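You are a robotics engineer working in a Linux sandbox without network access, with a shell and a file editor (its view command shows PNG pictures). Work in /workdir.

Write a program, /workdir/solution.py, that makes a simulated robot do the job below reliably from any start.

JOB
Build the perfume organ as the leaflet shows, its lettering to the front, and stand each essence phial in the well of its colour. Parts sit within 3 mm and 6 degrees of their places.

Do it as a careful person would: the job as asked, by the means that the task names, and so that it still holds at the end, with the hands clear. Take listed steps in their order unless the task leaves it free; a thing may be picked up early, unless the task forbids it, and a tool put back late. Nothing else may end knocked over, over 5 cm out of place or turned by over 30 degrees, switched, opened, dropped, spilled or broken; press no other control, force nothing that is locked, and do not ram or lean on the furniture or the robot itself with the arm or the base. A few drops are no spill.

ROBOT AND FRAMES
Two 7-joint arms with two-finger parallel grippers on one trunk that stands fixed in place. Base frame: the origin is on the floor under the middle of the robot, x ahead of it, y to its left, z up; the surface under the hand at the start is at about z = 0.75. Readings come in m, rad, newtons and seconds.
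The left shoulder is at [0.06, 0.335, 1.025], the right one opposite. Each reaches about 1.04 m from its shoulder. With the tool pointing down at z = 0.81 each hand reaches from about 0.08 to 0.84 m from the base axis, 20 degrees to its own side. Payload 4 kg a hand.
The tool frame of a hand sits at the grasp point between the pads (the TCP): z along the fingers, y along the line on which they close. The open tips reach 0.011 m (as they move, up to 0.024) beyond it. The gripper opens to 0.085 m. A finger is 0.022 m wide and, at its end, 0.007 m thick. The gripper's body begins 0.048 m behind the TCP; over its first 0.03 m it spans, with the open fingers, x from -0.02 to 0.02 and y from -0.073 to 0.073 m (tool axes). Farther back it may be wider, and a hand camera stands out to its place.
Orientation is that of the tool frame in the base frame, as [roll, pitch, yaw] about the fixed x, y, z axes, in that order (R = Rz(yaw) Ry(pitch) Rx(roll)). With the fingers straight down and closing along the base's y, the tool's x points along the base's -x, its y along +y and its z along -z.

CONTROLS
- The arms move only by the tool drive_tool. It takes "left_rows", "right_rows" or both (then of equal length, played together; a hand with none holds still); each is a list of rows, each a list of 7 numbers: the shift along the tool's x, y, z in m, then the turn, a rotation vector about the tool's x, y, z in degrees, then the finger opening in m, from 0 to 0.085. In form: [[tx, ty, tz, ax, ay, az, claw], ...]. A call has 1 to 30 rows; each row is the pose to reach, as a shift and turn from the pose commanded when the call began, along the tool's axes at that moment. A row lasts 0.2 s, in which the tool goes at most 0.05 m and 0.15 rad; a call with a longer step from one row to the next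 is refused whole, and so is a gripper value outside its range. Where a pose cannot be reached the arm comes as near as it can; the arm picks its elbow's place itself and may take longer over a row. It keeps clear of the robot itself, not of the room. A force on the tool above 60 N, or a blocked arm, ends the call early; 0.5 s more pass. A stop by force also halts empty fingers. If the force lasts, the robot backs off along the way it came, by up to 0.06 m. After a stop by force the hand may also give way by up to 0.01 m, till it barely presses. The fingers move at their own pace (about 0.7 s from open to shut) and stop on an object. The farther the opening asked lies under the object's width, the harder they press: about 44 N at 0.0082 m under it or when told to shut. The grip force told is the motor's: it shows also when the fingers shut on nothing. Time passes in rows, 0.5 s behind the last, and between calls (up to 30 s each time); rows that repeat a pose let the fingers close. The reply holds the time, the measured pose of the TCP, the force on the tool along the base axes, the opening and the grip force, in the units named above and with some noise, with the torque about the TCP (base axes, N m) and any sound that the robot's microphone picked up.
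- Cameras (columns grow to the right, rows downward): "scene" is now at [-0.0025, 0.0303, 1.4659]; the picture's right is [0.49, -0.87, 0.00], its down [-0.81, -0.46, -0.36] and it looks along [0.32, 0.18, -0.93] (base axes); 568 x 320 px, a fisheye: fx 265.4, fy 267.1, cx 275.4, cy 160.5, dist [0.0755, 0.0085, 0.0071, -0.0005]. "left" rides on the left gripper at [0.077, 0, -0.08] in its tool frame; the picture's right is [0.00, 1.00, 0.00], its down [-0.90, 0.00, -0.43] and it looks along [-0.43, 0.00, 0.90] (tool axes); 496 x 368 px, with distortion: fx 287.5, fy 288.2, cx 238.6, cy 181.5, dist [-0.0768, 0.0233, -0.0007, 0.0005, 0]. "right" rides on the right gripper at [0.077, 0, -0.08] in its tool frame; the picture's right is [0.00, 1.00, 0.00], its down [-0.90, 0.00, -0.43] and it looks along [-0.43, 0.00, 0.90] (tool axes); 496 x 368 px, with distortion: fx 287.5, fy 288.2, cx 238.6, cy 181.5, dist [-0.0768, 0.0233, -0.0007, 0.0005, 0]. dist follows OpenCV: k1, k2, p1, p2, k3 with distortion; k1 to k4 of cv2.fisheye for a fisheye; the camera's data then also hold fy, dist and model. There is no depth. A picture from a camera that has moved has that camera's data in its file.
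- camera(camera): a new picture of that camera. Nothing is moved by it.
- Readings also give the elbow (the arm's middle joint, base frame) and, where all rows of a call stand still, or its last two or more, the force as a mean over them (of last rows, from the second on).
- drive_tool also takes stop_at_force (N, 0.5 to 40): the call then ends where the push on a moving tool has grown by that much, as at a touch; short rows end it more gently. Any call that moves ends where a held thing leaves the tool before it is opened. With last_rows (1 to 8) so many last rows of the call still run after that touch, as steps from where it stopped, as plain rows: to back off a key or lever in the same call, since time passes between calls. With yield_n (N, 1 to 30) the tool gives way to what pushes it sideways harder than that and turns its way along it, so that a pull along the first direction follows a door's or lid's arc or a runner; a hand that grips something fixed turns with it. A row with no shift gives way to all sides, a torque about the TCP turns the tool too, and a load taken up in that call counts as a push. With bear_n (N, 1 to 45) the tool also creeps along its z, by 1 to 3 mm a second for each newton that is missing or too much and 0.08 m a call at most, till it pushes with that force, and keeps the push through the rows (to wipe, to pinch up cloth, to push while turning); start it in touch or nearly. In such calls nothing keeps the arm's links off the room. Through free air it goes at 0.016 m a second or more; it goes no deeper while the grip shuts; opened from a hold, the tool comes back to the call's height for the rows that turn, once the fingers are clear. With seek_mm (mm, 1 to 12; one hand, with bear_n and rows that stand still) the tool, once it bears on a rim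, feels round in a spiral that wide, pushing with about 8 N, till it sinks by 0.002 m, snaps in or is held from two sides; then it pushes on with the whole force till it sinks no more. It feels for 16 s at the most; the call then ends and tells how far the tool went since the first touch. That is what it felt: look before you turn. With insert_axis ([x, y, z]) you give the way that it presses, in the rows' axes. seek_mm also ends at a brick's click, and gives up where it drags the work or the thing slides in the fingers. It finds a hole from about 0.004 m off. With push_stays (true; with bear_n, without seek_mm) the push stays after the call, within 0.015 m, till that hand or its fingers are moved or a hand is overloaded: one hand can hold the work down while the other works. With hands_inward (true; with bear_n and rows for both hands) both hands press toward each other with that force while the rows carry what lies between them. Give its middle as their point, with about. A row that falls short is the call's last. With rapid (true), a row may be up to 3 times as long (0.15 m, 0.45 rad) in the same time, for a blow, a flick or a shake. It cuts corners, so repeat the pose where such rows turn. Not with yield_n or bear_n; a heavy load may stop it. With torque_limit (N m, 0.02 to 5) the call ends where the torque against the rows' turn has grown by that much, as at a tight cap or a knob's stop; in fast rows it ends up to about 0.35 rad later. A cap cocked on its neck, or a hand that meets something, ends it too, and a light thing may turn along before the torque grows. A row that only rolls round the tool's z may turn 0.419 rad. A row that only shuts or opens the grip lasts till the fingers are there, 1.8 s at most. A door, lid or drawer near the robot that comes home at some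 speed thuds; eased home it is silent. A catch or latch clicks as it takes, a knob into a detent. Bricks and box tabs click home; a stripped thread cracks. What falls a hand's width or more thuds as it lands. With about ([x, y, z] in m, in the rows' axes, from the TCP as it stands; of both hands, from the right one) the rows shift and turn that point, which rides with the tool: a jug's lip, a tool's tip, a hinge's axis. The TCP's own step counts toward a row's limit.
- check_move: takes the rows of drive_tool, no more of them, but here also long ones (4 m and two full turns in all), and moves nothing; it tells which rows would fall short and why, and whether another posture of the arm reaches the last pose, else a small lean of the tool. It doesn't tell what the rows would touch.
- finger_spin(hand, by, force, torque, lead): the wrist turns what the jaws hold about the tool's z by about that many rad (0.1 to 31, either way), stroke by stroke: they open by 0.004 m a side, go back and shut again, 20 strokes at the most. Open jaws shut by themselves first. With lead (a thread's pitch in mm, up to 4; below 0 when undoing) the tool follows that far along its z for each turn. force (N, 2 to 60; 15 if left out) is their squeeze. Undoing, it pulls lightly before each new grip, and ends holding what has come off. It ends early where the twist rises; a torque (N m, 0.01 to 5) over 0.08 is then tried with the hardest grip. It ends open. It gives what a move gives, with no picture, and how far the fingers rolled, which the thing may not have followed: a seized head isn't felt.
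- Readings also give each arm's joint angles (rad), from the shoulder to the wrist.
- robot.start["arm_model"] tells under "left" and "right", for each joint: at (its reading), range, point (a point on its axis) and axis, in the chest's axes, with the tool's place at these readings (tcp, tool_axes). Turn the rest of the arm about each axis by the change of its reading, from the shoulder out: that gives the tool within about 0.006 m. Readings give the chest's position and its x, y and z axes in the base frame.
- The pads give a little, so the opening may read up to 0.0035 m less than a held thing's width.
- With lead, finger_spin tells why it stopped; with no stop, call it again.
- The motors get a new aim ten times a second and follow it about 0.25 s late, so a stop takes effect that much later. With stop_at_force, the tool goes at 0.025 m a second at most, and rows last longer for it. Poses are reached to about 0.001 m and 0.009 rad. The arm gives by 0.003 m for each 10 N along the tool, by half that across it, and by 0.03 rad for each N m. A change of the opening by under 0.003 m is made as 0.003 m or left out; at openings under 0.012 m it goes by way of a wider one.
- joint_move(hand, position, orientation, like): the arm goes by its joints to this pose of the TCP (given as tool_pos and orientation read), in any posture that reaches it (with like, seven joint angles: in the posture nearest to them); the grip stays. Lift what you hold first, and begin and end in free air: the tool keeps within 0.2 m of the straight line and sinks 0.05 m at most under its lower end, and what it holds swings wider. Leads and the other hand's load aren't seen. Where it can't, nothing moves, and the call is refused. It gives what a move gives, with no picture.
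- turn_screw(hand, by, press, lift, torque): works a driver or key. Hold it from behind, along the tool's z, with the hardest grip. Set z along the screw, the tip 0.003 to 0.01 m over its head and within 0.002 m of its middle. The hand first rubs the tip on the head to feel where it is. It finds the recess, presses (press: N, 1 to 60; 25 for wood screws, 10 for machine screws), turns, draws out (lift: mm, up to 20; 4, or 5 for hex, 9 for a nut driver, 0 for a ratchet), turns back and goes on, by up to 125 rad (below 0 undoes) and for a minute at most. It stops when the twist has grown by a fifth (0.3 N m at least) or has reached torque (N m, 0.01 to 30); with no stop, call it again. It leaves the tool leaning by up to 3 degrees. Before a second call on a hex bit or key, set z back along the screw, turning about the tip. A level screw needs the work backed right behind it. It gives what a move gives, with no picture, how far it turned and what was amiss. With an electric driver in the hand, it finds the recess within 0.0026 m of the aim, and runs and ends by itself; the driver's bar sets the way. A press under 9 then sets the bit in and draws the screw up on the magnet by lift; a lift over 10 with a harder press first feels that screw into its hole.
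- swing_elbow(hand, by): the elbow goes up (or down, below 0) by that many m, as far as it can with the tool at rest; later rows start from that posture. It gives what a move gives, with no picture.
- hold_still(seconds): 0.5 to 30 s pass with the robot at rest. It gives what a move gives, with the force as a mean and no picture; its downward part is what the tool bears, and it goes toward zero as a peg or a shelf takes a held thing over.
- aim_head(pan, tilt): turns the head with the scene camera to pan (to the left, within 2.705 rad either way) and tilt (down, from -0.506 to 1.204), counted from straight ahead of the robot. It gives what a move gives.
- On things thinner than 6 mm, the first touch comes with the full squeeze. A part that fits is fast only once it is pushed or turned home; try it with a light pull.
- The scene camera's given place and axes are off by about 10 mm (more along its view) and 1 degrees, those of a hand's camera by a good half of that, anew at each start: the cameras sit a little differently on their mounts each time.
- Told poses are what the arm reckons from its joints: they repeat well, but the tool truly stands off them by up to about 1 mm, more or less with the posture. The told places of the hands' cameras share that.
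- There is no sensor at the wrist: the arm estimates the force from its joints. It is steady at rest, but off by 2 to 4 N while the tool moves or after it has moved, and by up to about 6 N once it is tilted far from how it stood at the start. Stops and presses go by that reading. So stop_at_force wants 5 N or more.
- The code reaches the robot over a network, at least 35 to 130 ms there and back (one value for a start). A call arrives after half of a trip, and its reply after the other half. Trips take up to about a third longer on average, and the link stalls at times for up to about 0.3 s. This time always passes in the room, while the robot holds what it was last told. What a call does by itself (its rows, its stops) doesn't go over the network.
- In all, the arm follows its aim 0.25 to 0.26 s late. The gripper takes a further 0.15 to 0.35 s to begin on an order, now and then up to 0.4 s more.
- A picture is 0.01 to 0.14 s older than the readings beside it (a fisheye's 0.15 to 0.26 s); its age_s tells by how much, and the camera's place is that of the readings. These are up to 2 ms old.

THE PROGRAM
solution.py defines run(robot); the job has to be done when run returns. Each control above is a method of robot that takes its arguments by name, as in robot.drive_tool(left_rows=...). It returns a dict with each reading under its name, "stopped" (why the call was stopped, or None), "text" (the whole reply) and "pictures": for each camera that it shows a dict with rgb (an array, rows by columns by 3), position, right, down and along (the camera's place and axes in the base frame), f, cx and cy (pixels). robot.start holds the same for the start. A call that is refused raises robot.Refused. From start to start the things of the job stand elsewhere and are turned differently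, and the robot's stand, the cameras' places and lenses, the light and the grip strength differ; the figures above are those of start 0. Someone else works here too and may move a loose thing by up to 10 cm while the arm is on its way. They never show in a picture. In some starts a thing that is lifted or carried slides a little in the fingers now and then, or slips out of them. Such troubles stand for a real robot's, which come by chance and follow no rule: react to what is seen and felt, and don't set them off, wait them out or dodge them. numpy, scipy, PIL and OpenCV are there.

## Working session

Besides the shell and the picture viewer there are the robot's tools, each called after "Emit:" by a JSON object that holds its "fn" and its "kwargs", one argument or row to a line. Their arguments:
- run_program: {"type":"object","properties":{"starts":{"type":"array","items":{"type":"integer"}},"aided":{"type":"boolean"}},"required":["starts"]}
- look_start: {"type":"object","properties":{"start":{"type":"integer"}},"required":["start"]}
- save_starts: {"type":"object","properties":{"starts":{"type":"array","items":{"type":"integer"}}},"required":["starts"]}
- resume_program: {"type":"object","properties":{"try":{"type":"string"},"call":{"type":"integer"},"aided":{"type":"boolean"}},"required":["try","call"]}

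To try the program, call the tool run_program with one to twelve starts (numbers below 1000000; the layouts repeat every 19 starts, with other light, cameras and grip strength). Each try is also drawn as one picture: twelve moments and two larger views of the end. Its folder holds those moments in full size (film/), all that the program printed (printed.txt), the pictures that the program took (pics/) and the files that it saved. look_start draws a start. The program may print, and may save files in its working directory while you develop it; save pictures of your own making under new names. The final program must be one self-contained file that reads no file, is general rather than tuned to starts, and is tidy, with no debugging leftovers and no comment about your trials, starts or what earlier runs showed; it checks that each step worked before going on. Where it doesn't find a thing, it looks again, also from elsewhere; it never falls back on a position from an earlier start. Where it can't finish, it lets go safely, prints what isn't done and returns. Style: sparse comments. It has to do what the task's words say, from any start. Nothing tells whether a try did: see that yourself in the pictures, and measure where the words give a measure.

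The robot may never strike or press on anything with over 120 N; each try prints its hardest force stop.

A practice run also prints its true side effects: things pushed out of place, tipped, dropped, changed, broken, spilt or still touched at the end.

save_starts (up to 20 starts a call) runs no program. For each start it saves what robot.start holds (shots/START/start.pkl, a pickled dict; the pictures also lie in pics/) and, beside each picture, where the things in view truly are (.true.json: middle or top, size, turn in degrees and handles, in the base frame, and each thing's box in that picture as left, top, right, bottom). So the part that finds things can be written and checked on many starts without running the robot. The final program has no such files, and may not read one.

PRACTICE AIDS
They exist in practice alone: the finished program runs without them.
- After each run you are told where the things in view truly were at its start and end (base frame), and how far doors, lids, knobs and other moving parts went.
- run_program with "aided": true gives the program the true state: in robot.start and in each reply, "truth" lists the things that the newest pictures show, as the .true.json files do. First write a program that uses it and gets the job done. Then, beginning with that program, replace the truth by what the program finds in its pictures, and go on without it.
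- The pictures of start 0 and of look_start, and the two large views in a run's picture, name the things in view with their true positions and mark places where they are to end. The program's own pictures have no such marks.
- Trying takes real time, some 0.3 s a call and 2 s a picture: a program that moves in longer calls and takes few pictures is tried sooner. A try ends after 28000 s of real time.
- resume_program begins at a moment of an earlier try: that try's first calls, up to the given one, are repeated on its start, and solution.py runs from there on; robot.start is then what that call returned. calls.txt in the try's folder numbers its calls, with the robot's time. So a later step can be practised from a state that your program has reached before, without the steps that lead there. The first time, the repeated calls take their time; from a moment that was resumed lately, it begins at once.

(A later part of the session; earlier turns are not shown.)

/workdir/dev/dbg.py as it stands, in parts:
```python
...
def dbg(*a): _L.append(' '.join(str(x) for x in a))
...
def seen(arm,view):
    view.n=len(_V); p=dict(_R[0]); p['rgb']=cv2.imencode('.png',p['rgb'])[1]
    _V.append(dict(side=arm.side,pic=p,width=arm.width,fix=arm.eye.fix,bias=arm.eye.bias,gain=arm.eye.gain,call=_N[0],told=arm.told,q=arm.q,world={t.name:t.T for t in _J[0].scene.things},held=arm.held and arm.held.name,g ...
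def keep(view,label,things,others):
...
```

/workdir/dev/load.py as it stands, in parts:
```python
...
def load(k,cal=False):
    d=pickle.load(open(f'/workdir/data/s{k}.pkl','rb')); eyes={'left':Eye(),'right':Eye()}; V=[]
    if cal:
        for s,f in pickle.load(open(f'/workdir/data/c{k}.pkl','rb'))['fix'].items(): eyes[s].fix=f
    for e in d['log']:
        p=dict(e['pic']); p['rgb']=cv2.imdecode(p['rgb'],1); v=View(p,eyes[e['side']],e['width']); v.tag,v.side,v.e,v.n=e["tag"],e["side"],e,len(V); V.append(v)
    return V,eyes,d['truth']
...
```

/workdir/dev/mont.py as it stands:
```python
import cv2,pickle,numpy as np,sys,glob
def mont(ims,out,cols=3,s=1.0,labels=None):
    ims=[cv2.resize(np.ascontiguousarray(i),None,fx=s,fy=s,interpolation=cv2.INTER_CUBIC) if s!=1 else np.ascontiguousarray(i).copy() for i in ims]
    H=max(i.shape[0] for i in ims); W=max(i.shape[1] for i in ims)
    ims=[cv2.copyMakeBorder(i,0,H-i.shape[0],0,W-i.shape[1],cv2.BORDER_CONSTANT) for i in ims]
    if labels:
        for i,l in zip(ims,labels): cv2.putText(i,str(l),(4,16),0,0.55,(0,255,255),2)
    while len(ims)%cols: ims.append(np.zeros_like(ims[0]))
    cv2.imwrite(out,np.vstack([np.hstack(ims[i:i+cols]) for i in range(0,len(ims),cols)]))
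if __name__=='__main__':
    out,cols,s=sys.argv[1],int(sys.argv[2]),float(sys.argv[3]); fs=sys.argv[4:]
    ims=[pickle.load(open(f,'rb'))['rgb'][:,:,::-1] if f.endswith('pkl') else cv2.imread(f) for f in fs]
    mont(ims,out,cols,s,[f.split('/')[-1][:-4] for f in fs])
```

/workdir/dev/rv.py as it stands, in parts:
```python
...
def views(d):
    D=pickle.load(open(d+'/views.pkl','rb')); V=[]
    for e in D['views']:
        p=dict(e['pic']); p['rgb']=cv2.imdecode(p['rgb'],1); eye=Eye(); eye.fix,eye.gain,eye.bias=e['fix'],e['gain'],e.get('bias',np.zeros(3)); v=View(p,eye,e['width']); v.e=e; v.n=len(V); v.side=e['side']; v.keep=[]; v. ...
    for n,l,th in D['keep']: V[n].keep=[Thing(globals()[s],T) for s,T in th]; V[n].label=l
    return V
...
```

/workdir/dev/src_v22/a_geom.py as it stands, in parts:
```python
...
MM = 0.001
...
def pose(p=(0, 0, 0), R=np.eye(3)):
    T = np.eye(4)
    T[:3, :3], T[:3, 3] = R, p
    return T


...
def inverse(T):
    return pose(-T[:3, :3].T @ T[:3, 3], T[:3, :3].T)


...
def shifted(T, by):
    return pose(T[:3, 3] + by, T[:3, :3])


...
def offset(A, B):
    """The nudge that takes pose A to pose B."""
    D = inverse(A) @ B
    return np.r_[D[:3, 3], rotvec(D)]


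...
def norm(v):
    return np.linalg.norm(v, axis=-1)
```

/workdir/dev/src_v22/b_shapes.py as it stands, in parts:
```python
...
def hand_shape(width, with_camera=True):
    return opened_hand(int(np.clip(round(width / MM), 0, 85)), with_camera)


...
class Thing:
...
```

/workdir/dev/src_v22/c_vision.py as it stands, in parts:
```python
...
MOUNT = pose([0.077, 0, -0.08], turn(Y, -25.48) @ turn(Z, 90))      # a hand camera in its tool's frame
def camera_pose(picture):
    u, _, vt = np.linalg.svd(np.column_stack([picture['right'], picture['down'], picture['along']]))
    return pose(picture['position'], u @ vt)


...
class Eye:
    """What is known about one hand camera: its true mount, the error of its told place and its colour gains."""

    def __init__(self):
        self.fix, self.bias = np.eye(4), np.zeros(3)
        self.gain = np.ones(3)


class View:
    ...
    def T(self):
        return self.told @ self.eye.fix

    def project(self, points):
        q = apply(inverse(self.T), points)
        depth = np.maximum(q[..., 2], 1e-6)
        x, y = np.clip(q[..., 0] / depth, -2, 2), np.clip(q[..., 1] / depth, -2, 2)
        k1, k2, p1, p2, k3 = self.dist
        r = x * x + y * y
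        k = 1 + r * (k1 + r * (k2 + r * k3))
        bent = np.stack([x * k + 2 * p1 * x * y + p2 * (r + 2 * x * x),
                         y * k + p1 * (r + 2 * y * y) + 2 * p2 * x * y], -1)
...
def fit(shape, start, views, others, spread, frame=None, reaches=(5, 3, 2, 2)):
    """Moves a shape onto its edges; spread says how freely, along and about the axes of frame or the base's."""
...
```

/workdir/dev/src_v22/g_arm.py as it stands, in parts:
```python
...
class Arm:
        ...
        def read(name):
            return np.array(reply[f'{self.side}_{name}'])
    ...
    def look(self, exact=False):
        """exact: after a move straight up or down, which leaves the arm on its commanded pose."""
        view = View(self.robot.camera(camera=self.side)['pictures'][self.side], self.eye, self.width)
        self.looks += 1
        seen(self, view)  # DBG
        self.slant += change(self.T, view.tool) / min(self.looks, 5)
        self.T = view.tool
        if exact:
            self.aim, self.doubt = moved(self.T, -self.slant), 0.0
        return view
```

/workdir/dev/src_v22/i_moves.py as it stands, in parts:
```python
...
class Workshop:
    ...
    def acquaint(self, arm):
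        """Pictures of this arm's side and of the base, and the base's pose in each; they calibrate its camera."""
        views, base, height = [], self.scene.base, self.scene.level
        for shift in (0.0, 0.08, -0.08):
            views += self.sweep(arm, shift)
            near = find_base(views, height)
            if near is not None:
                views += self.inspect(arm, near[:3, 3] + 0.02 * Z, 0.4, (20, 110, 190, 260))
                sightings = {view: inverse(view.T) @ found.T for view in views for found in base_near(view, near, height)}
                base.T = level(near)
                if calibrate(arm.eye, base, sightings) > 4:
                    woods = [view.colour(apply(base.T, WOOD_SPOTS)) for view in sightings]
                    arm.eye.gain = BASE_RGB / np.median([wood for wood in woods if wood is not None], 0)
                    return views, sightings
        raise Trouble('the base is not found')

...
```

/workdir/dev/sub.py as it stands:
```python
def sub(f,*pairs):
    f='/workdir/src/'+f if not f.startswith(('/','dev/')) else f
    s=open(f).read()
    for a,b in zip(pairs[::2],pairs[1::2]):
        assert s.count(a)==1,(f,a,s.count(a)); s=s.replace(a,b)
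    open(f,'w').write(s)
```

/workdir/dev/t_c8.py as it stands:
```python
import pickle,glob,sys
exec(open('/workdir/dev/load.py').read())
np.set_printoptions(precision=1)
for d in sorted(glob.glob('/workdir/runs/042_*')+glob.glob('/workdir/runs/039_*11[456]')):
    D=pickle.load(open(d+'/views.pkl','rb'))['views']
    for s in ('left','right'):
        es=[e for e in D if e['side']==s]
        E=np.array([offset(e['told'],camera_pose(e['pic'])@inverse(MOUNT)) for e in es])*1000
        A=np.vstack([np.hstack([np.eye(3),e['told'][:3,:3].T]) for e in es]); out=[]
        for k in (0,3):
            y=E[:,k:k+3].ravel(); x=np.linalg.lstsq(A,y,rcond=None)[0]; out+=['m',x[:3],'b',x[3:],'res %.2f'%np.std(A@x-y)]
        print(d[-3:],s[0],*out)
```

```bash
cd /workdir && cat > dev/t_c9.py <<'E'
import pickle,glob,sys
exec(open('/workdir/dev/load.py').read())
np.set_printoptions(precision=1,suppress=True)
for i in range(19):
    s=pickle.load(open(f'/workdir/shots/{i}/start.pkl','rb'))
    out=[]
    for side in ('left','right'):
        told=pose(s[side+'_tool_pos'],Rotation.from_euler('xyz',s[side+'_orientation']).as_matrix())
        out+=[side,offset(told,camera_pose(s['pictures'][side])@inverse(MOUNT))*1000]
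    print(i,*out)
print(s.keys(), s['pictures']['left'].keys())
E
python3 dev/t_c9.py; python3 dev/t_c8.py
```

```text
0 left [-0.1  0.5  0.9  1.  -0.1  1.2] right [-0.5  0.7  0.   0.1 -0.2  0. ]
1 left [-1.3 -0.1  1.   2.1 -0.8 -1.2] right [ 1.6 -0.2  1.3  2.8 -1.8 -1.8]
2 left [-0.5 -0.9  1.1  0.3 -0.4 -0.5] right [-0.2 -0.7 -0.   0.5 -1.5 -0.9]
3 left [-0.2 -0.9  0.9 -1.7 -0.6  0.2] right [ 0.  -0.5  0.  -1.  -0.3 -0.2]
4 left [ 0.6  0.7  1.2  1.1  0.9 -0.1] right [0.4 0.8 0.6 0.6 2.  0.1]
5 left [ 0.6 -1.2  1.2 -0.1  1.2  1.1] right [ 0.7 -0.4  0.3 -0.3  2.3 -0.1]
6 left [ 1.   1.   1.4 -0.4 -0.4 -2.2] right [ 0.5  0.9  0.1  0.5  0.3 -2.3]
7 left [ 0.5  0.9  0.9 -1.  -0.3  0.1] right [ 0.1  0.4  0.1 -0.9 -0.6  0.5]
8 left [-0.2 -1.   1.  -0.4  0.8 -0.3] right [ 0.2 -0.9  0.5  0.1  0.4 -0.8]
9 left [ 0.6  0.5  0.6 -1.6 -0.2  0.5] right [ 0.2  0.5  0.4 -1.5 -0.4  1.7]
10 left [-0.1  1.   1.2  0.3 -0.7 -1.2] right [-0.3  0.6  0.4  0.5 -0.2  0.8]
11 left [-0.6  1.1  1.1 -0.7 -1.1 -1.2] right [-0.8  0.5  0.   0.7 -0.4 -1.1]
12 left [-0.4  1.1  0.6  0.2  0.3 -1.1] right [-0.3  0.6  0.1 -1.1  0.9 -1. ]
13 left [-0.8  0.2  1.1  2.3 -0.7  1.5] right [-0.6  0.  -0.1  2.3 -0.   1.4]
14 left [0.9 0.1 0.9 2.  0.2 0.2] right [ 0.5  0.3  0.4  2.2  0.5 -0.1]
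15 left [ 0.1  0.6  0.7 -1.3 -1.3 -0.4] right [-0.   0.3  0.2 -0.9 -1.3  0.5]
16 left [-1.   0.5  0.8  1.3 -1.  -1.1] right [-0.7  0.1 -0.   1.   0.2 -1.2]
17 left [ 0.9 -0.3  0.9 -1.6 -0.1 -1.1] right [ 0.5 -0.1  0.2 -1.2 -0.8  0.4]
18 left [-1.   0.2  1.   0.1 -0.7 -0.8] right [-0.8 -0.2  0.4 -1.   0.3 -1.3]
dict_keys(['stopped', 'text', 'time_s', 'left_tool_pos', 'left_orientation', 'left_contact_force', 'left_moment', 'left_width', 'left_gripper_force', 'left_joint angles', 'left_elbow', 'right_tool_pos', 'right_orientation', 'right_contact_force', 'right_moment', 'right_width', 'right_gripper_force', 'right_joint angles', 'right_elbow', 'chest position', 'chest axes', 'head pan, tilt', 'pictures', 'arm_model']) dict_keys(['position', 'right', 'down', 'along', 'f', 'cx', 'cy', 'fy', 'dist', 'model', 'age_s', 'rgb'])
114 l m [-0.1  0.1 -0. ] b [-1.1 -0.9 -1.2] res 0.18 m [ 0.1 -0.2  0.4] b [-2.5  1.5  1.5] res 0.62
114 r m [-0.1  0.1  0. ] b [-0.8 -0.5 -0.1] res 0.20 m [ 0.  -0.1  0.4] b [-2.3  1.2  1.5] res 0.67
115 l m [-0.1  0.  -0. ] b [-0.1 -0.8 -0.7] res 0.19 m [-0.1 -0.2  0.6] b [-0.  -0.   0.5] res 0.62
115 r m [-0.1 -0.   0.3] b [-0.2 -0.5  0.2] res 0.19 m [-0.1 -0.2 -0.6] b [ 0.2  0.1 -0.8] res 0.68
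116 l m [-0.1  0.   0.4] b [ 0.8 -0.4 -0.4] res 0.18 m [-0.1 -0.1  0.9] b [ 0.2 -1.4  0.8] res 0.66
116 r m [ 1.9 -0.   1.1] b [ 0.4 -0.4 -0. ] res 0.17 m [ 0.1 -0.1  0.2] b [ 0.2 -1.5  0.3] res 0.70
129 l m [-0.1  0.1  0. ] b [ 1.2  0.3 -1. ] res 0.15 m [ 0.1 -0.1  0.2] b [ 0.4 -0.5  1.1] res 0.66
129 r m [-0.   0.   0.2] b [ 0.8 -0.  -0. ] res 0.18 m [-0.  -0.1 -0.4] b [ 0.5 -0.6  0.3] res 0.65
130 l m [-0.1  0.1 -0.2] b [-0.1  1.  -1.1] res 0.16 m [-0.1 -0.1  0.8] b [ 0.1 -1.   1.6] res 0.62
130 r m [-0.1  0.1  0.2] b [ 0.1  0.7 -0. ] res 0.18 m [-0.  -0.2 -0.1] b [ 0.4 -0.9  0.5] res 0.75
131 l m [-0.1  0.1 -0.1] b [-0.6  0.9 -1.1] res 0.18 m [0. 0. 0.] b [-0.   0.1  1.7] res 0.66
131 r m [-0.1  0.1  0.1] b [-0.2  0.7 -0.1] res 0.18 m [-0.  -0.   0.1] b [-0.1  0.2  1.6] res 0.67
132 l m [-0.1 -0.1  0.2] b [ 0.5  0.8 -0.7] res 0.19 m [ 0.3 -0.   0.1] b [-0.4 -0.8 -1.1] res 0.61
132 r m [-0.1 -0.1 -0.1] b [ 0.5  0.4 -0.2] res 0.19 m [-0.  -0.1  0.3] b [-0.5 -1.  -0.7] res 0.65
133 l m [-0.1  0.  -0.1] b [ 0.9  0.1 -1. ] res 0.16 m [ 0.3 -0.   0.8] b [0.7 0.4 1. ] res 0.61
133 r m [-0.1  0.   0.2] b [ 0.6 -0.1 -0. ] res 0.16 m [-0.  -0.1 -0.4] b [ 0.6  0.2 -0.3] res 0.65
134 l m [-0.1 -0.   0.2] b [-0.4  0.9 -0.6] res 0.17 m [ 0.  -0.2 -0.5] b [-0.5  0.6  0.1] res 0.59
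134 r m [-0.1  0.1 -0. ] b [-0.1  0.6 -0.1] res 0.17 m [-0.  -0.2  0.5] b [-0.5  0.4  0.8] res 0.61
135 l m [-3.8 -0.1  7.8] b [-0.8  0.4 -0.7] res 0.18 m [ 0.  -0.   0.1] b [-0.5  1.  -1. ] res 0.71
135 r m [-0.1 -0.1 -0. ] b [-0.5  0.4 -0.1] res 0.18 m [-0.1 -0.1 -0. ] b [-0.5  1.2 -1.2] res 0.64
136 l m [-0.1  0.   0.2] b [ 0.1  1.1 -0.9] res 0.18 m [-0.1 -0.2  0.2] b [ 0.5 -0.5  1.1] res 0.69
136 r m [-0.1  0.1  0. ] b [ 0.3  0.8 -0.2] res 0.17 m [-0.1 -0.1  0.3] b [ 0.7 -0.4  1.2] res 0.69
137 l m [-0.1  0.1  0. ] b [-1.   0.1 -0.9] res 0.16 m [-0.   0.1 -0.1] b [-0.2  0.5  0.6] res 0.61
137 r m [-0.1  0.1 -0. ] b [-0.7  0.2 -0.2] res 0.17 m [ 0.  -0.2 -0.3] b [-0.4  0.4  0.4] res 0.56
138 l m [-0.1  0.   0. ] b [ 0.7 -0.  -0.7] res 0.15 m [ 0.1 -0.1 -0.1] b [1.  1.7 0. ] res 0.62
138 r m [-0.1 -0.  -0. ] b [ 0.4 -0.1 -0.2] res 0.17 m [ 0.1 -0.  -0.1] b [1.  1.8 0.2] res 0.61
139 l m [-0.1  0.1  0.1] b [-0.6 -0.6 -0.7] res 0.15 m [ 0.1 -0.1  0.8] b [-0.7  0.5  2.4] res 0.62
139 r m [-0.1  0.1 -0.1] b [-0.5 -0.3 -0.1] res 0.16 m [ 0.  -0.1 -0.1] b [-0.8  0.3  1.6] res 0.67
140 l m [-0.1 -0.1  0.3] b [-1.  -0.  -0.7] res 0.18 m [-0.1  0.   0.6] b [ 0.   0.7 -0.7] res 0.62
140 r m [-0.1 -0.1 -0. ] b [-0.7  0.1 -0.1] res 0.19 m [0.1 0.  0.4] b [-0.3  0.7 -0.8] res 0.69
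```

```bash
cd /workdir && sed -e "s/es=\[e for e in D if e\['side'\]==s\]/es=[e for e in D if e['side']==s][:10]/; s/for k in (0,3)/for k in (0,)/" dev/t_c8.py > /tmp/t.py && python3 /tmp/t.py; cat dev/rv.py | head -40; grep -n "MOUNT\|\.hand\b\|looks" src/*.py | cut -c1-150; sed -n 1,110p src/b_shapes.py
```

```text
114 l m [-0.1  0.1 -0. ] b [-1.  -0.9 -1.2] res 0.20
114 r m [-0.   0.1 -0.3] b [-0.9 -0.5 -0.4] res 0.16
115 l m [-0.2  0.   0.4] b [ 0.1 -0.7 -0.3] res 0.18
115 r m [-0.7  0.1  1.7] b [-0.3 -0.5  1.7] res 0.19
116 l m [-0.1  0.   0.2] b [ 0.8 -0.5 -0.4] res 0.16
116 r m [ 2.  -0.1  1. ] b [ 0.5 -0.5 -0.1] res 0.14
129 l m [-0.3 -0.   0.5] b [ 1.1  0.2 -0.5] res 0.13
129 r m [-0.1 -0.2  0.3] b [ 0.9 -0.1  0.2] res 0.13
130 l m [-0.1  0.1 -0.4] b [-0.   1.  -1.2] res 0.15
130 r m [ 0.  0. -0.] b [-0.1  0.6 -0.2] res 0.23
131 l m [-0.1  0.2 -0.1] b [-0.4  0.8 -1. ] res 0.20
131 r m [-0.1  0.1  0.4] b [-0.2  0.6  0.3] res 0.16
132 l m [-0.1 -0.   0.3] b [ 0.7  0.9 -0.6] res 0.14
132 r m [-0.   0.1  0.1] b [ 0.5  0.2 -0. ] res 0.19
133 l m [ 0.  -0.1 -0.5] b [ 0.9  0.  -1.2] res 0.17
133 r m [-0.   0.1  0.4] b [ 0.6 -0.1  0.2] res 0.13
134 l m [-0.1 -0.   0.3] b [-0.4  0.9 -0.5] res 0.15
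134 r m [-0.1  0.2  0.1] b [-0.1  0.6 -0.1] res 0.18
135 l m [-3.8 -0.2  7.4] b [-0.9  0.4 -1. ] res 0.15
135 r m [-0.5  0.   1.2] b [-0.5  0.3  1.2] res 0.16
136 l m [ 0.1  0.  -0.7] b [ 0.1  0.9 -1.8] res 0.16
136 r m [ 0.1  0.1 -0.7] b [ 0.4  0.9 -0.9] res 0.16
137 l m [0.  0.1 0.1] b [-1.1  0.1 -0.9] res 0.14
137 r m [-0.1  0.  -0. ] b [-0.6  0.2 -0.2] res 0.15
138 l m [-0.1  0.1 -0.1] b [ 0.7 -0.  -0.8] res 0.14
138 r m [-0.1 -0.   0.5] b [ 0.4 -0.1  0.3] res 0.14
139 l m [-0.1  0.2  0.2] b [-0.6 -0.6 -0.7] res 0.13
139 r m [-0.1  0.  -0.1] b [-0.5 -0.2 -0.2] res 0.15
140 l m [-0.1 -0.1 -0. ] b [-1.1 -0.1 -1. ] res 0.18
140 r m [ 0.  -0.  -0.5] b [-0.6  0.3 -0.5] res 0.18
# usage: rv.py run_dir out n n n ...  : overlays of the logged views
exec(open('/workdir/dev/load.py').read())
def views(d):
    D=pickle.load(open(d+'/views.pkl','rb')); V=[]
    for e in D['views']:
        p=dict(e['pic']); p['rgb']=cv2.imdecode(p['rgb'],1); eye=Eye(); eye.fix,eye.gain,eye.bias=e['fix'],e['gain'],e.get('bias',np.zeros(3)); v=View(p,eye,e['width']); v.e=e; v.n=len(V); v.side=e['side']; v.keep=[]; v.label=''; V.append(v)
    for n,l,th in D['keep']: V[n].keep=[Thing(globals()[s],T) for s,T in th]; V[n].label=l
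    return V
def scene_of(v):
    S=Scene()
    for t in S.things: t.T=v.e['world'][t.name]
    return S
if __name__=='__main__':
    V=views(sys.argv[1]); s=float(sys.argv[2]); ns=[int(a) for a in sys.argv[3:]]
    mont([overlay(V[n],V[n].keep,s) for n in ns],'/workdir/v/a.png',max(1,min(len(ns),int(4/s))),labels=['%d %s'%(n%len(V),V[n].label) for n in ns])
src/b_shapes.py:12:        self.period = period    # after how many degrees round its upright it looks the same
src/c_vision.py:4:MOUNT = pose([0.077, 0, -0.08], turn(Y, -25.48) @ turn(Z, 90))      # a hand camera in its tool's frame
src/c_vision.py:32:        self.tool = self.told @ inverse(MOUNT)
src/c_vision.py:37:        self.hand = Thing(hand_shape(width, with_camera=False), self.tool)
src/c_vision.py:72:        covered = hidden(self.hand, apply(self.T, 0.3 * np.c_[rays, np.ones(len(rays))]), self.T[:3, 3], 3 * MM)
src/c_vision.py:93:        for thing in others if own and own.shape is self.hand.shape else [self.hand, *others]:
src/d_search.py:133:            tips = fit(view.hand.shape, view.tool, [view], [], [0.005] * 3 + [1e-5] * 3, reaches=(8, 4, 2))
src/e_scene.py:228:        eye = apply(T, MOUNT[:3, 3])
src/f_joints.py:19:    return pose(point - R @ apply(MOUNT, distance * Z), R)
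src/g_arm.py:23:        self.looks = 0
src/g_arm.py:134:        self.looks += 1
src/g_arm.py:136:        self.slant += change(self.T, view.tool) / min(self.looks, 5)
src/i_moves.py:18:        room = Room(self.scene, arm.held, hands=[self.other(arm).hand])
src/i_moves.py:19:        bodies = [(arm.hand.shape, np.eye(4))] + [(part.shape, arm.hold) for part in [arm.held] if part]
src/i_moves.py:86:            if self.travel(arm, pose(eye - R @ MOUNT[:3, 3], R)):
src/j_job.py:28:        scene, views, hands = self.scene, [arm.look(exact)], [self.other(arm).hand]
src/j_job.py:69:                    part.snag = bottom(arm.hand.shape, arm.T) + 2 * MM

# ---------------------------------------------------------------- the kit's parts (given in mm)

FAR = 0.04
HALF_TURN = pose(R=turn(Z, 180))


class Shape:
    """Solids (for occlusion and clearance), sharp edges and round walls (for fitting)."""

    def __init__(self, period, least):
        self.period = period    # after how many degrees round its upright it looks the same
        self.least = least      # the support from which a fit counts
        self.rests = [np.eye(4)]                        # the ways it can lie on a level face
        self.twins = [np.eye(4)] + [HALF_TURN] * (period == 180)    # the poses that only its colours tell apart
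        self.solids, self.drums, self.bands, self.marks, self.arrises = [], [], [], [], []
        self.edges, self.core, self.tint = np.zeros((0, 9)), np.zeros((0, 3)), None
        self.fine = self.edges  # the edges that are made out only from close by

    def box(self, x0, x1, y0, y1, z0, z1):
        self.solids.append((np.array([x0, y0, z0]) * MM, np.array([x1, y1, z1]) * MM, False))

    def rod(self, r, z0, z1):
        self.solids.append((np.array([-r, -r, z0]) * MM, np.array([r, r, z1]) * MM, True))

    def drum(self, r, z0, z1):
        """A rod whose outline shows."""
        self.rod(r, z0, z1)
        self.drums.append((r * MM, z0 * MM, z1 * MM))

    def band(self, r, z, above=0):
        """A line round a wall, made out from close by; above is 1 where it is brighter above, -1 where darker."""
        self.bands.append((r * MM, z * MM, above))

    def pin(self, y, z):
        """An upright pin with a flat, bright top."""
        self.box(-2.5, 2.5, y - 2.5, y + 2.5, z, z + PIN)
        out = ring(1, 16)
        self.fine = np.vstack([self.fine, np.c_[([0, y, z + PIN] + 1.5 * out) * MM, np.cross(Z, out), -out]])

    def arris(self, a, b, r, first, second):
        """The edge from a to b, rounded off with radius r, between faces that look these two ways."""
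        axis = np.linspace(a, b, int(norm(np.subtract(b, a)) / 4) + 2)[1:-1] - r * (first + second)
        self.arrises.append((axis * MM, r * MM, first, second))

    def paint(self, points, tint):
        """Points at which every line of sight meets about this colour."""
        self.core, self.tint = np.array(points) * MM, tint

    def mark(self, points, facing=Z, within=180):
        """Points whose colour, seen from about this side, tells which part it is and which way round."""
        self.marks.append((np.array(points) * MM, facing, np.cos(np.radians(within))))

    def join(self, other, at):
        self.solids += [(lo + at, hi + at, is_round) for lo, hi, is_round in other.solids]
        self.edges = np.vstack([self.edges, other.edges + np.r_[at, np.zeros(6)]])
        self.fine = np.vstack([self.fine, other.fine + np.r_[at, np.zeros(6)]])

    def lies(self, R):
        self.rests.append(pose(-Z * (self.skin @ R[2]).min(), R))

    def add_edge(self, points, tangents, brighter):
        rows = np.hstack(np.broadcast_arrays(points * MM, unit(tangents), np.asarray(brighter, float)))
        self.edges = np.vstack([self.edges, rows])

    def line(self, a, b, brighter=(0, 0, 0), step=4):
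        a, b = np.array(a, float), np.array(b, float)
        length = norm(b - a)
        along = np.linspace(2, length - 2, max(4, int(length / step)))
        self.add_edge(a + np.outer(along / length, b - a), b - a, brighter)

    def outline(self, x0, x1, y0, y1, z, inside=0, step=4):
        """A level rectangle; inside is 1 where it is brighter than its surroundings, -1 where darker."""
        self.line((x0, y0, z), (x1, y0, z), inside * Y, step)
        self.line((x0, y1, z), (x1, y1, z), -inside * Y, step)
        self.line((x0, y0, z), (x0, y1, z), inside * X, step)
        self.line((x1, y0, z), (x1, y1, z), -inside * X, step)

    def circle(self, x, y, z, r, inside=0, count=32):
        out = ring(1, count)
        self.add_edge([x, y, z] + r * out, np.cross(Z, out), -inside * out)

    def skin(self):
        """Points over the surfaces of the solids."""
        parts = []
        for lo, hi, is_round in self.solids:
            axes = [np.linspace(a, b, min(int((b - a) / 0.005) + 2, 40)) for a, b in zip(lo, hi)]
            if is_round:
                parts += [ring(hi[0], 16, z) for z in axes[2]] + [ring(hi[0] / 2, 6, hi[2])]
            else:
                for k in range(3):
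                    face = [axis[[0, -1]] if i == k else axis for i, axis in enumerate(axes)]
                    parts.append(np.stack(np.meshgrid(*face), -1).reshape(-1, 3))
        return np.vstack(parts)

    def inner(self):
        """Points well inside the solids."""
        grids = [np.meshgrid(*[np.linspace(a, b, 2 * int((b - a) / 0.012) + 3)[1:-1] for a, b in zip(lo, hi)])
                 for lo, hi, _ in self.solids]
        return np.vstack([np.stack(grid, -1).reshape(-1, 3) for grid in grids])

    def ball(self):
        middle = (self.corners.min(0) + self.corners.max(0)) / 2
        return middle, norm(self.corners - middle).max()

    def corners(self):
```

```bash
cd /workdir && cat > /tmp/e.py <<'E'
exec(open('/workdir/dev/sub.py').read())
sub('c_vision.py',
'''    """What is known about one hand camera: its true mount, the error of its told place and its colour gains."""

    def __init__(self):
        self.fix, self.bias = np.eye(4), np.zeros(3)
''','''    """What is known about one hand camera: its told mount, the errors of that and of its told place, its colour gains."""

    def __init__(self):
        self.mount, self.fix, self.bias = MOUNT, np.eye(4), np.zeros(3)
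''',
'''        self.tool = self.told @ inverse(MOUNT)
''','',
'''        self.hand = Thing(hand_shape(width, with_camera=False), self.tool)
        self.tints = {}
''','''        self.fingers = hand_shape(width, with_camera=False)
        self.tints = {}
''',
'''        return self.told @ self.eye.fix
''','''        return self.told @ self.eye.fix

    @property
    def tool(self):
        return self.told @ inverse(self.eye.mount)

    @property
    def hand(self):
        return Thing(self.fingers, self.tool)
''',
'own.shape is self.hand.shape','own.shape is self.fingers')
sub('d_search.py','fit(view.hand.shape, view.tool','fit(view.fingers, view.tool')
sub('g_arm.py','        self.looks = 0\n',"        self.looks = []         # for each picture: the tool's readings and the camera's told pose\n",
'        self.looks += 1\n','        self.looks.append((self.told, view.told))\n',
'min(self.looks, 5)','min(len(self.looks), 5)',
'''        return view

''','''        return view

    def find_mount(self):
        """Tells a camera that is mounted off its usual place from the small, steady error of the tool's readings."""
        slopes = np.vstack([np.c_[np.eye(3), tool[:3, :3].T] for tool, _ in self.looks])
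        gaps = np.ravel([offset(tool, camera @ inverse(MOUNT))[:3] for tool, camera in self.looks])
        shift, error = np.linalg.solve(slopes.T @ slopes + np.diag([0, 0, 0, 0.1, 0.1, 0.1]), slopes.T @ gaps).reshape(2, 3)
        if norm(shift) > 1.6 * MM:
            self.eye.mount, self.slant[:3] = shifted(MOUNT, shift), error

''')
sub('i_moves.py','''                sightings = {view''','''                arm.find_mount()
                sightings = {view''')
sub('../dev/dbg.py',"fix=arm.eye.fix,","fix=arm.eye.fix,mount=arm.eye.mount,")
sub('../dev/rv.py',"v=View(p,eye","eye.mount=e.get('mount',MOUNT); v=View(p,eye")
E
python3 /tmp/e.py; tail -20 src/g_arm.py; dev/mk.sh dev/dbg.py; cat dev/load.py | head; cat > dev/t_c10.py <<'E'
exec(open('/workdir/dev/load.py').read())
import glob
for d in sorted(glob.glob('/workdir/runs/042_*')+glob.glob('/workdir/runs/039_*11[456]')):
    D=pickle.load(open(d+'/views.pkl','rb'))['views']; out=[]
    for s in ('left','right'):
        a=Arm.__new__(Arm); a.eye=Eye(); a.slant=np.zeros(6); a.looks=[(e['told'],camera_pose(e['pic'])) for e in D if e['side']==s][:10]
        a.find_mount(); out+=[s,(a.eye.mount-MOUNT)[:3,3]*1000,a.slant[:3]*1000]
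    print(d[-3:],*out)
E
python3 dev/t_c10.py
```

```text
    def look(self, exact=False):
        """exact: after a move straight up or down, which leaves the arm on its commanded pose."""
        view = View(self.robot.camera(camera=self.side)['pictures'][self.side], self.eye, self.width)
        self.looks.append((self.told, view.told))
        seen(self, view)  # DBG
        self.slant += change(self.T, view.tool) / min(len(self.looks), 5)
        self.T = view.tool
        if exact:
            self.aim, self.doubt = moved(self.T, -self.slant), 0.0
        return view

    def find_mount(self):
        """Tells a camera that is mounted off its usual place from the small, steady error of the tool's readings."""
        slopes = np.vstack([np.c_[np.eye(3), tool[:3, :3].T] for tool, _ in self.looks])
        gaps = np.ravel([offset(tool, camera @ inverse(MOUNT))[:3] for tool, camera in self.looks])
        shift, error = np.linalg.solve(slopes.T @ slopes + np.diag([0, 0, 0, 0.1, 0.1, 0.1]), slopes.T @ gaps).reshape(2, 3)
        if norm(shift) > 1.6 * MM:
            self.eye.mount, self.slant[:3] = shifted(MOUNT, shift), error

import sys,glob,pickle,time,os; sys.path.insert(0,'/workdir/dev')
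exec("".join(open(f).read() for f in sorted(glob.glob("/workdir/src/*.py"))))
dbg=lambda *a:None; seen=keep=lambda *a:None
from mont import mont
np.set_printoptions(precision=2,suppress=True,linewidth=170)
STARTS=sorted(int(f.split('/s')[-1][:-4]) for f in glob.glob('/workdir/data/s*.pkl'))
def load(k,cal=False):
    d=pickle.load(open(f'/workdir/data/s{k}.pkl','rb')); eyes={'left':Eye(),'right':Eye()}; V=[]
    if cal:
        for s,f in pickle.load(open(f'/workdir/data/c{k}.pkl','rb'))['fix'].items(): eyes[s].fix=f
114 left [0. 0. 0.] [0. 0. 0.] right [0. 0. 0.] [0. 0. 0.]
115 left [0. 0. 0.] [0. 0. 0.] right [0. 0. 0.] [0. 0. 0.]
116 left [0. 0. 0.] [0. 0. 0.] right [ 2.01 -0.08  1.02] [ 0.51 -0.53 -0.08]
129 left [0. 0. 0.] [0. 0. 0.] right [0. 0. 0.] [0. 0. 0.]
130 left [0. 0. 0.] [0. 0. 0.] right [0. 0. 0.] [0. 0. 0.]
131 left [0. 0. 0.] [0. 0. 0.] right [0. 0. 0.] [0. 0. 0.]
132 left [0. 0. 0.] [0. 0. 0.] right [0. 0. 0.] [0. 0. 0.]
133 left [0. 0. 0.] [0. 0. 0.] right [0. 0. 0.] [0. 0. 0.]
134 left [0. 0. 0.] [0. 0. 0.] right [0. 0. 0.] [0. 0. 0.]
135 left [-3.81 -0.24  7.65] [-0.86  0.44 -0.76] right [0. 0. 0.] [0. 0. 0.]
136 left [0. 0. 0.] [0. 0. 0.] right [0. 0. 0.] [0. 0. 0.]
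137 left [0. 0. 0.] [0. 0. 0.] right [0. 0. 0.] [0. 0. 0.]
138 left [0. 0. 0.] [0. 0. 0.] right [0. 0. 0.] [0. 0. 0.]
139 left [0. 0. 0.] [0. 0. 0.] right [0. 0. 0.] [0. 0. 0.]
140 left [0. 0. 0.] [0. 0. 0.] right [0. 0. 0.] [0. 0. 0.]
```

```bash
cd /workdir && cat dev/sum.sh; grep -n -v "^ hand\|^ seat\|^    nb\|^ grip\|^ in \|^ high\|^  confirm" runs/042_start138/log.txt | cut -c1-170 | tail -n +20 | head -80; cat runs/042_start138/printed.txt
```

```text
#!/bin/bash
# sum.sh run-prefix : the eventful lines of each log
for d in /workdir/runs/$1*; do echo "== $(basename $d) $(tail -2 $d/printed.txt | tr '\n' ' ' | cut -c1-150)"; awk '/^look over/ {over=1} / call [0-9]+$/ {cur=$0; shown=0; started=1; if($0 ~ /NOTE/) print; next} /BLOCKED|SEEK|SLID|TROUBLE|SOUND|sweep|Traceback|Error|NOTE/ || (started && /  found/) { if(!shown){print cur; shown=1}; print }' $d/log.txt | cut -c1-${2:-110} | head -${3:-40}; done
20:  found teal phial 0.81 hue 0.4 lean 0 [ 518.9 -153.1  758.9]
21:  found grey phial 0.76 hue 0.0 lean 0 [460.8 -94.4 758.4]
22:   refit | 0.41 0.33 489 [ 0.4  0.1 -8.2 -0.2  0.2 -0. ] | 0.70 0.73 476 [ -0.1  -1.7 -17.8 -19.6  20.8   0.7]
23:  found strip pot 0.83 hue 0.3 lean 0 [ 341.  -218.1  751.2]
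24:cal left 12 [-0.6  7.3  4.1  5.7  4.2 -7.7] [488.4 100.7 757.6] -89.87112879705211
25:cal right 12 [ 3.   1.5  2.6  7.5 12.  -2. ] [487.3 100.4 758.9] -89.96595622578982
26:left cheek right 4.0 call 65
36:TROUBLE 78 ('the left cheek slipped out of the fingers',) None
43:   refit | 0.25 0.12 1204 [ 0.7  1.5 -6.4 -3.5  2.4  9. ] | 0.33 0.15 1223 [   1.     2.1    3.3    8.  -143.7    0.8]
44:   refit | 0.30 0.15 493 [ -4.7  -1.7   0.2   0.3   1.3 -27.8] | 0.32 0.17 479 [-4.6 -0.3 -2.6 16.9 30.8 -6.6]
45:  found left cheek 0.82 hue 0.3 lean 90 [486.1 189.3 776.6]
46:left cheek left 2.6 right 4.7 call 93
49:   refit | 0.74 0.56 59 [-0.1 -0.3 -0.5 -1.6  0.3  0.1] | 0.78 0.80 58 [-1.4 -0.  -1.5  0.6 30.6 14.7]
52:   refit | 0.74 0.74 36 [-0.3  0.  -0.6  0.6 -1.1 -0.6] | 0.71 0.77 36 [ 11.7   0.   -0.4   0.1 -71.6   0. ]
55:   refit | 0.74 0.28 189 [-0.  -0.7  0.9  2.5 -0.9 -1. ] | 0.73 0.21 189 [ 0.1 -0.9  0.9  2.2 -3.4 -2.5]
67:right cheek right 2.0 call 136
82:green tier left 1.3 call 158
87: SLID 58 1.00 1.00 108 [ 0.1 -0.   2.6  0.  -0.5 -0.2]
95:pink tier left 3.2 call 180
100:TROUBLE 191 ('the pink tier slipped out of the fingers',) None
103:   refit | 0.15 0.10 120 [ 1.  -2.9 -0.2  0.2 -0.4 -6.6] | 0.26 0.24 84 [  4.9   2.2  -4.4  19.1 -85.    8.9]
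104:   refit | 0.31 0.21 43 [ 3.1 -2.3  0.2 -0.   0.3  8.7] | 0.53 0.37 38 [ -0.3   2.1  -1.8  21.4 -47.3  16.1]
105:  found pink tier 1.00 hue 0.1 lean 0 [554.9 390.6 759.1]
106:pink tier left 3.2 call 203
111: SLID 74 0.99 0.98 124 [ 0.1 -0.   4.9  0.  -0.2 -0.7]
119:cream tier left 1.2 call 226
124: SLID 81 1.00 1.00 112 [  0.7  -0.    5.    0.  -10.6  -0.9]
132:crest left 2.1 call 248
141:   refit | 1.00 0.00 38 [-0.1  0.   0.   0.   2.2  0. ] | 1.00 0.00 49 [ 4.4 -0.1  0.7  2.2  3.6  0.5]
146:yellow phial left 3.8 call 268
165:green phial left 3.1 call 290
184:white phial left 2.2 call 312
193:   refit | 0.70 0.66 122 [-0.1 -0.  -0.1  0.  -1.   0. ] | 0.58 0.39 120 [  0.7   0.2   0.4   6.6 -26.1   0.2]
196:   refit | 0.71 0.65 83 [ 0.5 -0.3  0.2 -0.7 -1.7 -0. ] | 0.71 0.65 83 [ 0.5 -0.3  0.2 -1.6 -3.4  0.1]
199:   refit | 0.70 0.68 84 [ 0.2  0.1 -0.3 -0.5 -1.3 -0. ] | 0.72 0.68 84 [ 0.3  0.1 -0.6 -1.1 -0.4  0. ]
203:   refit | 0.71 0.53 80 [-1.1 -0.7 -0.6 -0.2 -0.6  0. ] | 0.96 0.95 60 [  2.7  -1.1   1.5  -9.4 -98.3  -0.5]
205:TROUBLE 333 ('the white phial needs a look from all sides',) None
217:orange phial right 2.4 call 345
233:red phial left 1.6 call 370
248:purple phial right 2.5 call 394
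262:pink phial right 2.2 call 419
270:   refit | 0.73 0.68 47 [ 0.4 -0.2 -0.1 -0.1 -0.1  0. ] | 0.87 0.84 51 [ 0.8 -0.3 -2.7 -0.3  9.4  0. ]
277:blue phial right 1.8 call 438
291:brown phial right 2.2 call 458
304:black phial left 2.2 call 480
308:   refit | 0.73 0.59 74 [-0.  -0.  -0.5  0.1 -2.   0. ] | 0.87 0.83 60 [  2.7   0.    1.6  -0.3 -70.4   0. ]
310:   refit | 0.71 0.55 82 [ 0.3  0.2 -0.6  0.1 -2.1 -0. ] | 0.74 0.61 70 [  3.3   0.2   2.2   0.9 -85.1  -0. ]
313:   refit | 0.68 0.58 38 [-0.1 -0.1 -0.1 -0.2 -1.5  0. ] | 0.94 0.93 44 [  24.6    0.1  -11.1    0.1 -330.3    0. ]
314: SLID 155 0.94 0.93 44 [  -6.2    0.1   12.2   -0.1 -330.3   -0. ]
318: BLOCKED [ 0.4  0.6 22.7  3.1  1.5  2.8] [-3.1  0.3  3.6] stopped in row 4 (
319: SEEK [ 4.2 -2.2 -6.9  1.3 26.5  1.9] [-1.5  1.   0.9] stopped in row 3 (left hand): it sank and bears again, or is
320:   refit | 0.23 0.23 72 [ 2.2 -0.3 -0.1 -0.   0.3 -0. ] | 0.46 0.49 62 [ -5.2   1.5  15.1 -25.  139.8   1.7]
322:TROUBLE 501 ('the black phial is not where it was',) None
327:   refit | 0.74 0.70 298 [ 0.9 -0.9 -0.   1.3 -0.2  0.1] | 0.74 0.71 294 [ 0.2 -0.2 -0.  16.1 16.1 -1.2]
335:   refit | 0.74 0.74 227 [-0.1 -0.1 -0.3 -1.8  0.2  0. ] | 0.74 0.72 227 [  0.1  -0.5  -0.3 -12.7  -4.1   4.5]
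337:   refit | 0.28 0.25 382 [ 0.8  2.4 -1.1  0.8  0.4 -0.2] | 0.32 0.33 374 [  1.4   4.6  -2.6  38.9 127.9  -2.8]
338:   refit | 0.12 0.10 320 [-1.7 -0.3  2.2 -0.2 -0.4  0.2] | 0.23 0.20 320 [  0.5   0.3   5.3  12.3 -68.1   0. ]
339:   refit | 0.11 0.12 293 [ 0.6  1.8 -1.3 -0.   0.1 -0. ] | 0.28 0.27 330 [ -0.1   0.7  -7.7 -62.9  26.1   0.1]
340: sweep for black phial [0.4 0.1 0.8]
353:   refit | 0.74 0.73 242 [-0.  -0.1  0.2 -1.6  0.8 -0.1] | 0.76 0.76 243 [ -0.2  -0.6   0.3 -18.5   5.6  -1.2]
355:   refit | 0.21 0.17 386 [ 0.6  2.  -1.3 -0.   0.4 -0.1] | 0.32 0.32 372 [  1.9   5.9  -3.1  73.7 115.4  -5.2]
356:   refit | 0.15 0.12 335 [-2.7 -0.2  1.7 -0.1 -0.8  0.3] | 0.22 0.20 334 [  0.1   0.5   7.7  73.6 -27.4  -1.9]
357:   refit | 0.19 0.17 349 [ 0.   0.2 -2.2 -0.1  0.  -0. ] | 0.29 0.25 374 [ -0.1  -1.3  -8.3 -86.6  29.3   0. ]
362:   refit | 0.71 0.66 259 [ 0.9 -1.  -0.5  0.3  0.1 -0.1] | 0.73 0.69 272 [  1.9  -0.1  -0.5  20.9 -26.1   1.4]
373:   refit | 0.24 0.18 339 [ 1.6  1.2  1.   0.   0.5 -0.3] | 0.38 0.38 338 [  3.6   2.2  -8.8 147.4  -1.   -0.2]
374:   refit | 0.17 0.13 318 [ 0.   4.2  1.1 -0.3 -0.1  0.1] | 0.29 0.24 300 [  -2.7    0.7    4.6 -174.5   -2.4    0.1]
375:   refit | 0.15 0.13 315 [-1.   3.2  1.1 -0.6  0.   0. ] | 0.40 0.38 289 [  0.9   7.4 -18.8 244.6 -30.6  -1.8]
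376:  found black phial 0.57 hue 1.6 lean 90 [ 623.5 -145.6  756.9]
377:  found black phial 0.55 hue 0.1 lean 59 [420.7  76.6 797.9]
378:black phial left 5.6 call 573
379:   refit | 0.25 0.11 130 [ -0.1  -0.8  -0.7 -20.4  -0.4  12.1] | 0.36 0.11 127 [  7.7   1.1  -6.5  25.6 208.2  -2.1]
381:TROUBLE 576 ('the black phial is not where it was',) None
382:   refit | 0.75 0.73 2575 [ 0.2  0.4  0.4  3.9  2.1 -0.7] | 0.75 0.73 2575 [ 0.2  0.4  0.5  4.4  2.4 -0.6]
387:   refit | 0.72 0.67 239 [ 0.6 -1.1  0.3  1.2  0.5 -0.3] | 0.73 0.66 241 [ 0.4 -0.9  0.3  6.5  5.2  0. ]
396:   refit | 0.22 0.21 282 [ 1.6  2.  -0.4 -0.  -0.   0. ] | 0.30 0.31 309 [  5.7   1.8   2.8 150.6 -44.2  -3.1]
397:   refit | 0.15 0.13 308 [-0.1  0.1  1.1 -0.  -0.3  0.1] | 0.19 0.14 289 [ -0.1   0.1   9.2  -0.5 105.8   0.1]
398:   refit | 0.15 0.14 357 [ 0.3  0.1 -1.8 -0.2  0.3 -0.1] | 0.30 0.26 372 [ -1.4  -1.8  -9.2 -64.3 100.2   0.4]
399: sweep for black phial [0.4 0.1 0.8]
404:   refit | 0.66 0.61 299 [ 0.8 -0.9 -0.2  1.3 -0.2 -0. ] | 0.70 0.66 291 [-0.2  0.4 -0.2 28.4 21.1  0. ]
413:   refit | 0.75 0.73 235 [-0.   0.4  0.3 -1.3  0.4 -0.1] | 0.76 0.75 235 [-0.2  0.3  0.3 -7.2  6.   0.1]
the left cheek slipped out of the fingers
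the pink tier slipped out of the fingers
the white phial needs a look from all sides
the black phial is not where it was
the black phial is not where it was
no way for the black phial
The perfume organ is built and filled.
calls 730 sim 1546.4 pics 230 real 1686
```

```bash
cd /workdir && sed -n '304,322p;376,381p' runs/042_start138/log.txt | cut -c1-170; tail -n +414 runs/042_start138/log.txt | grep -v "refit\|confirm" | cut -c1-150; python3 dev/rv.py runs/042_start138 1 154 155 156 157 158 159 160 161
```

```text
black phial left 2.2 call 480
  confirm black phial [152] 0.83 0.76 60 hue 0.3 [ 0.4 -0.4 -0.4  0.9  1.5 -0. ]
    nb teal phial 152 0.87 84
    nb grey phial 152 0.74 84
   refit | 0.73 0.59 74 [-0.  -0.  -0.5  0.1 -2.   0. ] | 0.87 0.83 60 [  2.7   0.    1.6  -0.3 -70.4   0. ]
  confirm black phial [153] 0.73 0.59 74 hue 1.0 [ 0.  -0.  -0.5  0.9  1.8  0. ]
   refit | 0.71 0.55 82 [ 0.3  0.2 -0.6  0.1 -2.1 -0. ] | 0.74 0.61 70 [  3.3   0.2   2.2   0.9 -85.1  -0. ]
  confirm black phial [154] 0.71 0.55 82 hue 1.7 [-0.4  0.  -0.6  1.   1.9  0. ]
 grip 19.6 [0.1 0.2 1.1]
   refit | 0.68 0.58 38 [-0.1 -0.1 -0.1 -0.2 -1.5  0. ] | 0.94 0.93 44 [  24.6    0.1  -11.1    0.1 -330.3    0. ]
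 SLID 155 0.94 0.93 44 [  -6.2    0.1   12.2   -0.1 -330.3   -0. ]
 seat 0.87 155 [-0.2 -0.   0.   0.1 -0.   1.7]
 hand 156 0.81 0.78 45 [-0.1  0.   0.3 -0.   0.5 -0. ]
 seat 0.90 118 [-0.3 -0.1 -0.   0.   0.  -1.1]
 BLOCKED [ 0.4  0.6 22.7  3.1  1.5  2.8] [-3.1  0.3  3.6] stopped in row 4 (
 SEEK [ 4.2 -2.2 -6.9  1.3 26.5  1.9] [-1.5  1.   0.9] stopped in row 3 (left hand): it sank and bears again, or is
   refit | 0.23 0.23 72 [ 2.2 -0.3 -0.1 -0.   0.3 -0. ] | 0.46 0.49 62 [ -5.2   1.5  15.1 -25.  139.8   1.7]
  confirm black phial [157] 0.23 0.23 72 hue 0.9 [-2.2  0.3 -0.1  0.  -0.3 -0. ]
TROUBLE 501 ('the black phial is not where it was',) None
  found black phial 0.57 hue 1.6 lean 90 [ 623.5 -145.6  756.9]
  found black phial 0.55 hue 0.1 lean 59 [420.7  76.6 797.9]
black phial left 5.6 call 573
   refit | 0.25 0.11 130 [ -0.1  -0.8  -0.7 -20.4  -0.4  12.1] | 0.36 0.11 127 [  7.7   1.1  -6.5  25.6 208.2  -2.1]
  confirm black phial [182] 0.25 0.11 130 hue 0.3 [ 0.9 -0.6 -0.3 -0.2 -0.3 23.7]
TROUBLE 576 ('the black phial is not where it was',) None
  found black phial 0.70 hue 0.3 lean 84 [467.3 121.1 818.6]
teal phial right 1.6 call 601
    nb grey phial 195 0.77 84
 grip 20.0 [-1.7 -0.6  2.2]
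 hand 198 0.92 0.85 86 [ 0.1 -0.  -0.  -0.1 -0.  -0. ]
 seat 0.98 147 [ 0.4 -0.4 -0.1 -0.1 -0.1 -1.1]
 hand 199 0.95 0.87 86 [-0.  -0.   0.1  0.2 -0.9  0. ]
 seat 0.96 119 [ 0.1  0.2  0.1 -0.  -0.   0.1]
 in [ 0.9 -0.2 -0.6 -3.  -5.1  0.2] [ 0.2 -3.5  5.5] None
grey phial right 1.8 call 624
 grip 20.0 [-0.5  0.   1. ]
 hand 204 0.94 0.92 86 [ 0.   0.  -0.2 -0.1  0.  -0. ]
 seat 0.96 89 [-0.4  0.1  0.  -0.  -0.1 -0.6]
 hand 205 0.96 0.97 86 [-0.   0.   0.  -0.1  0.1 -0. ]
 seat 0.93 63 [ 0.4 -0.2  0.1 -0.  -0.  -0.9]
 in [-0.3  0.2 -0.6 -2.7  3.8 -3.4] [-1.2 -2.4  6.3] None
black phial right 5.0 call 645
 grip 19.3 [-1.8 -0.5  4. ]
 NOTE escape right [403.7 117.5 862.7]
 NOTE escape right [403.7 117.5 902.7]
 NOTE unwind right black phial
TROUBLE 658 ('no way for the black phial',) None
 hand 210 0.82 0.70 101 [ 0.3  0.1 -0.1 -0.2 -2.8  0.1]
black phial right 6.2 call 665
 grip 19.3 [-0.4  0.3  4.6]
 hand 215 0.83 0.70 113 [ 0.  -0.1  0.2  0.   2.1 -0. ]
 seat 0.90 102 [-0.   0.  -0.3 -0.2  0.1  3.1]
 hand 216 0.78 0.66 112 [ 0.   0.1 -0.1 -0.1  3.   0. ]
 seat 0.82 78 [-0.1 -0.1 -0.  -0.  -0.  -0.1]
 in [ 0.6  0.5 -1.5 -1.1 -4.  -5.2] [-0.8 -1.7  4.5] None
strip pot right 2.5 call 687
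 grip 23.9 [-0.4 -0.9  1.6]
 hand 221 0.94 0.83 28 [-0.  -0.   0.1  0.  -1.5  0. ]
 seat 0.53 169 [ 0.1 -0.2 -0.3 -0.2 -0.  -2.3]
 hand 222 0.89 0.73 28 [ 0.1 -0.  -0.1  0.1 -0.7  0. ]
 seat 0.74 90 [-0.2  0.4 -0.9  0.2 -0.2  0.1]
 in [ 0.2 -0.2  0.4  1.8 -6.7  1.9] [-0.1 -1.9  5.6] None
look over call 708
```

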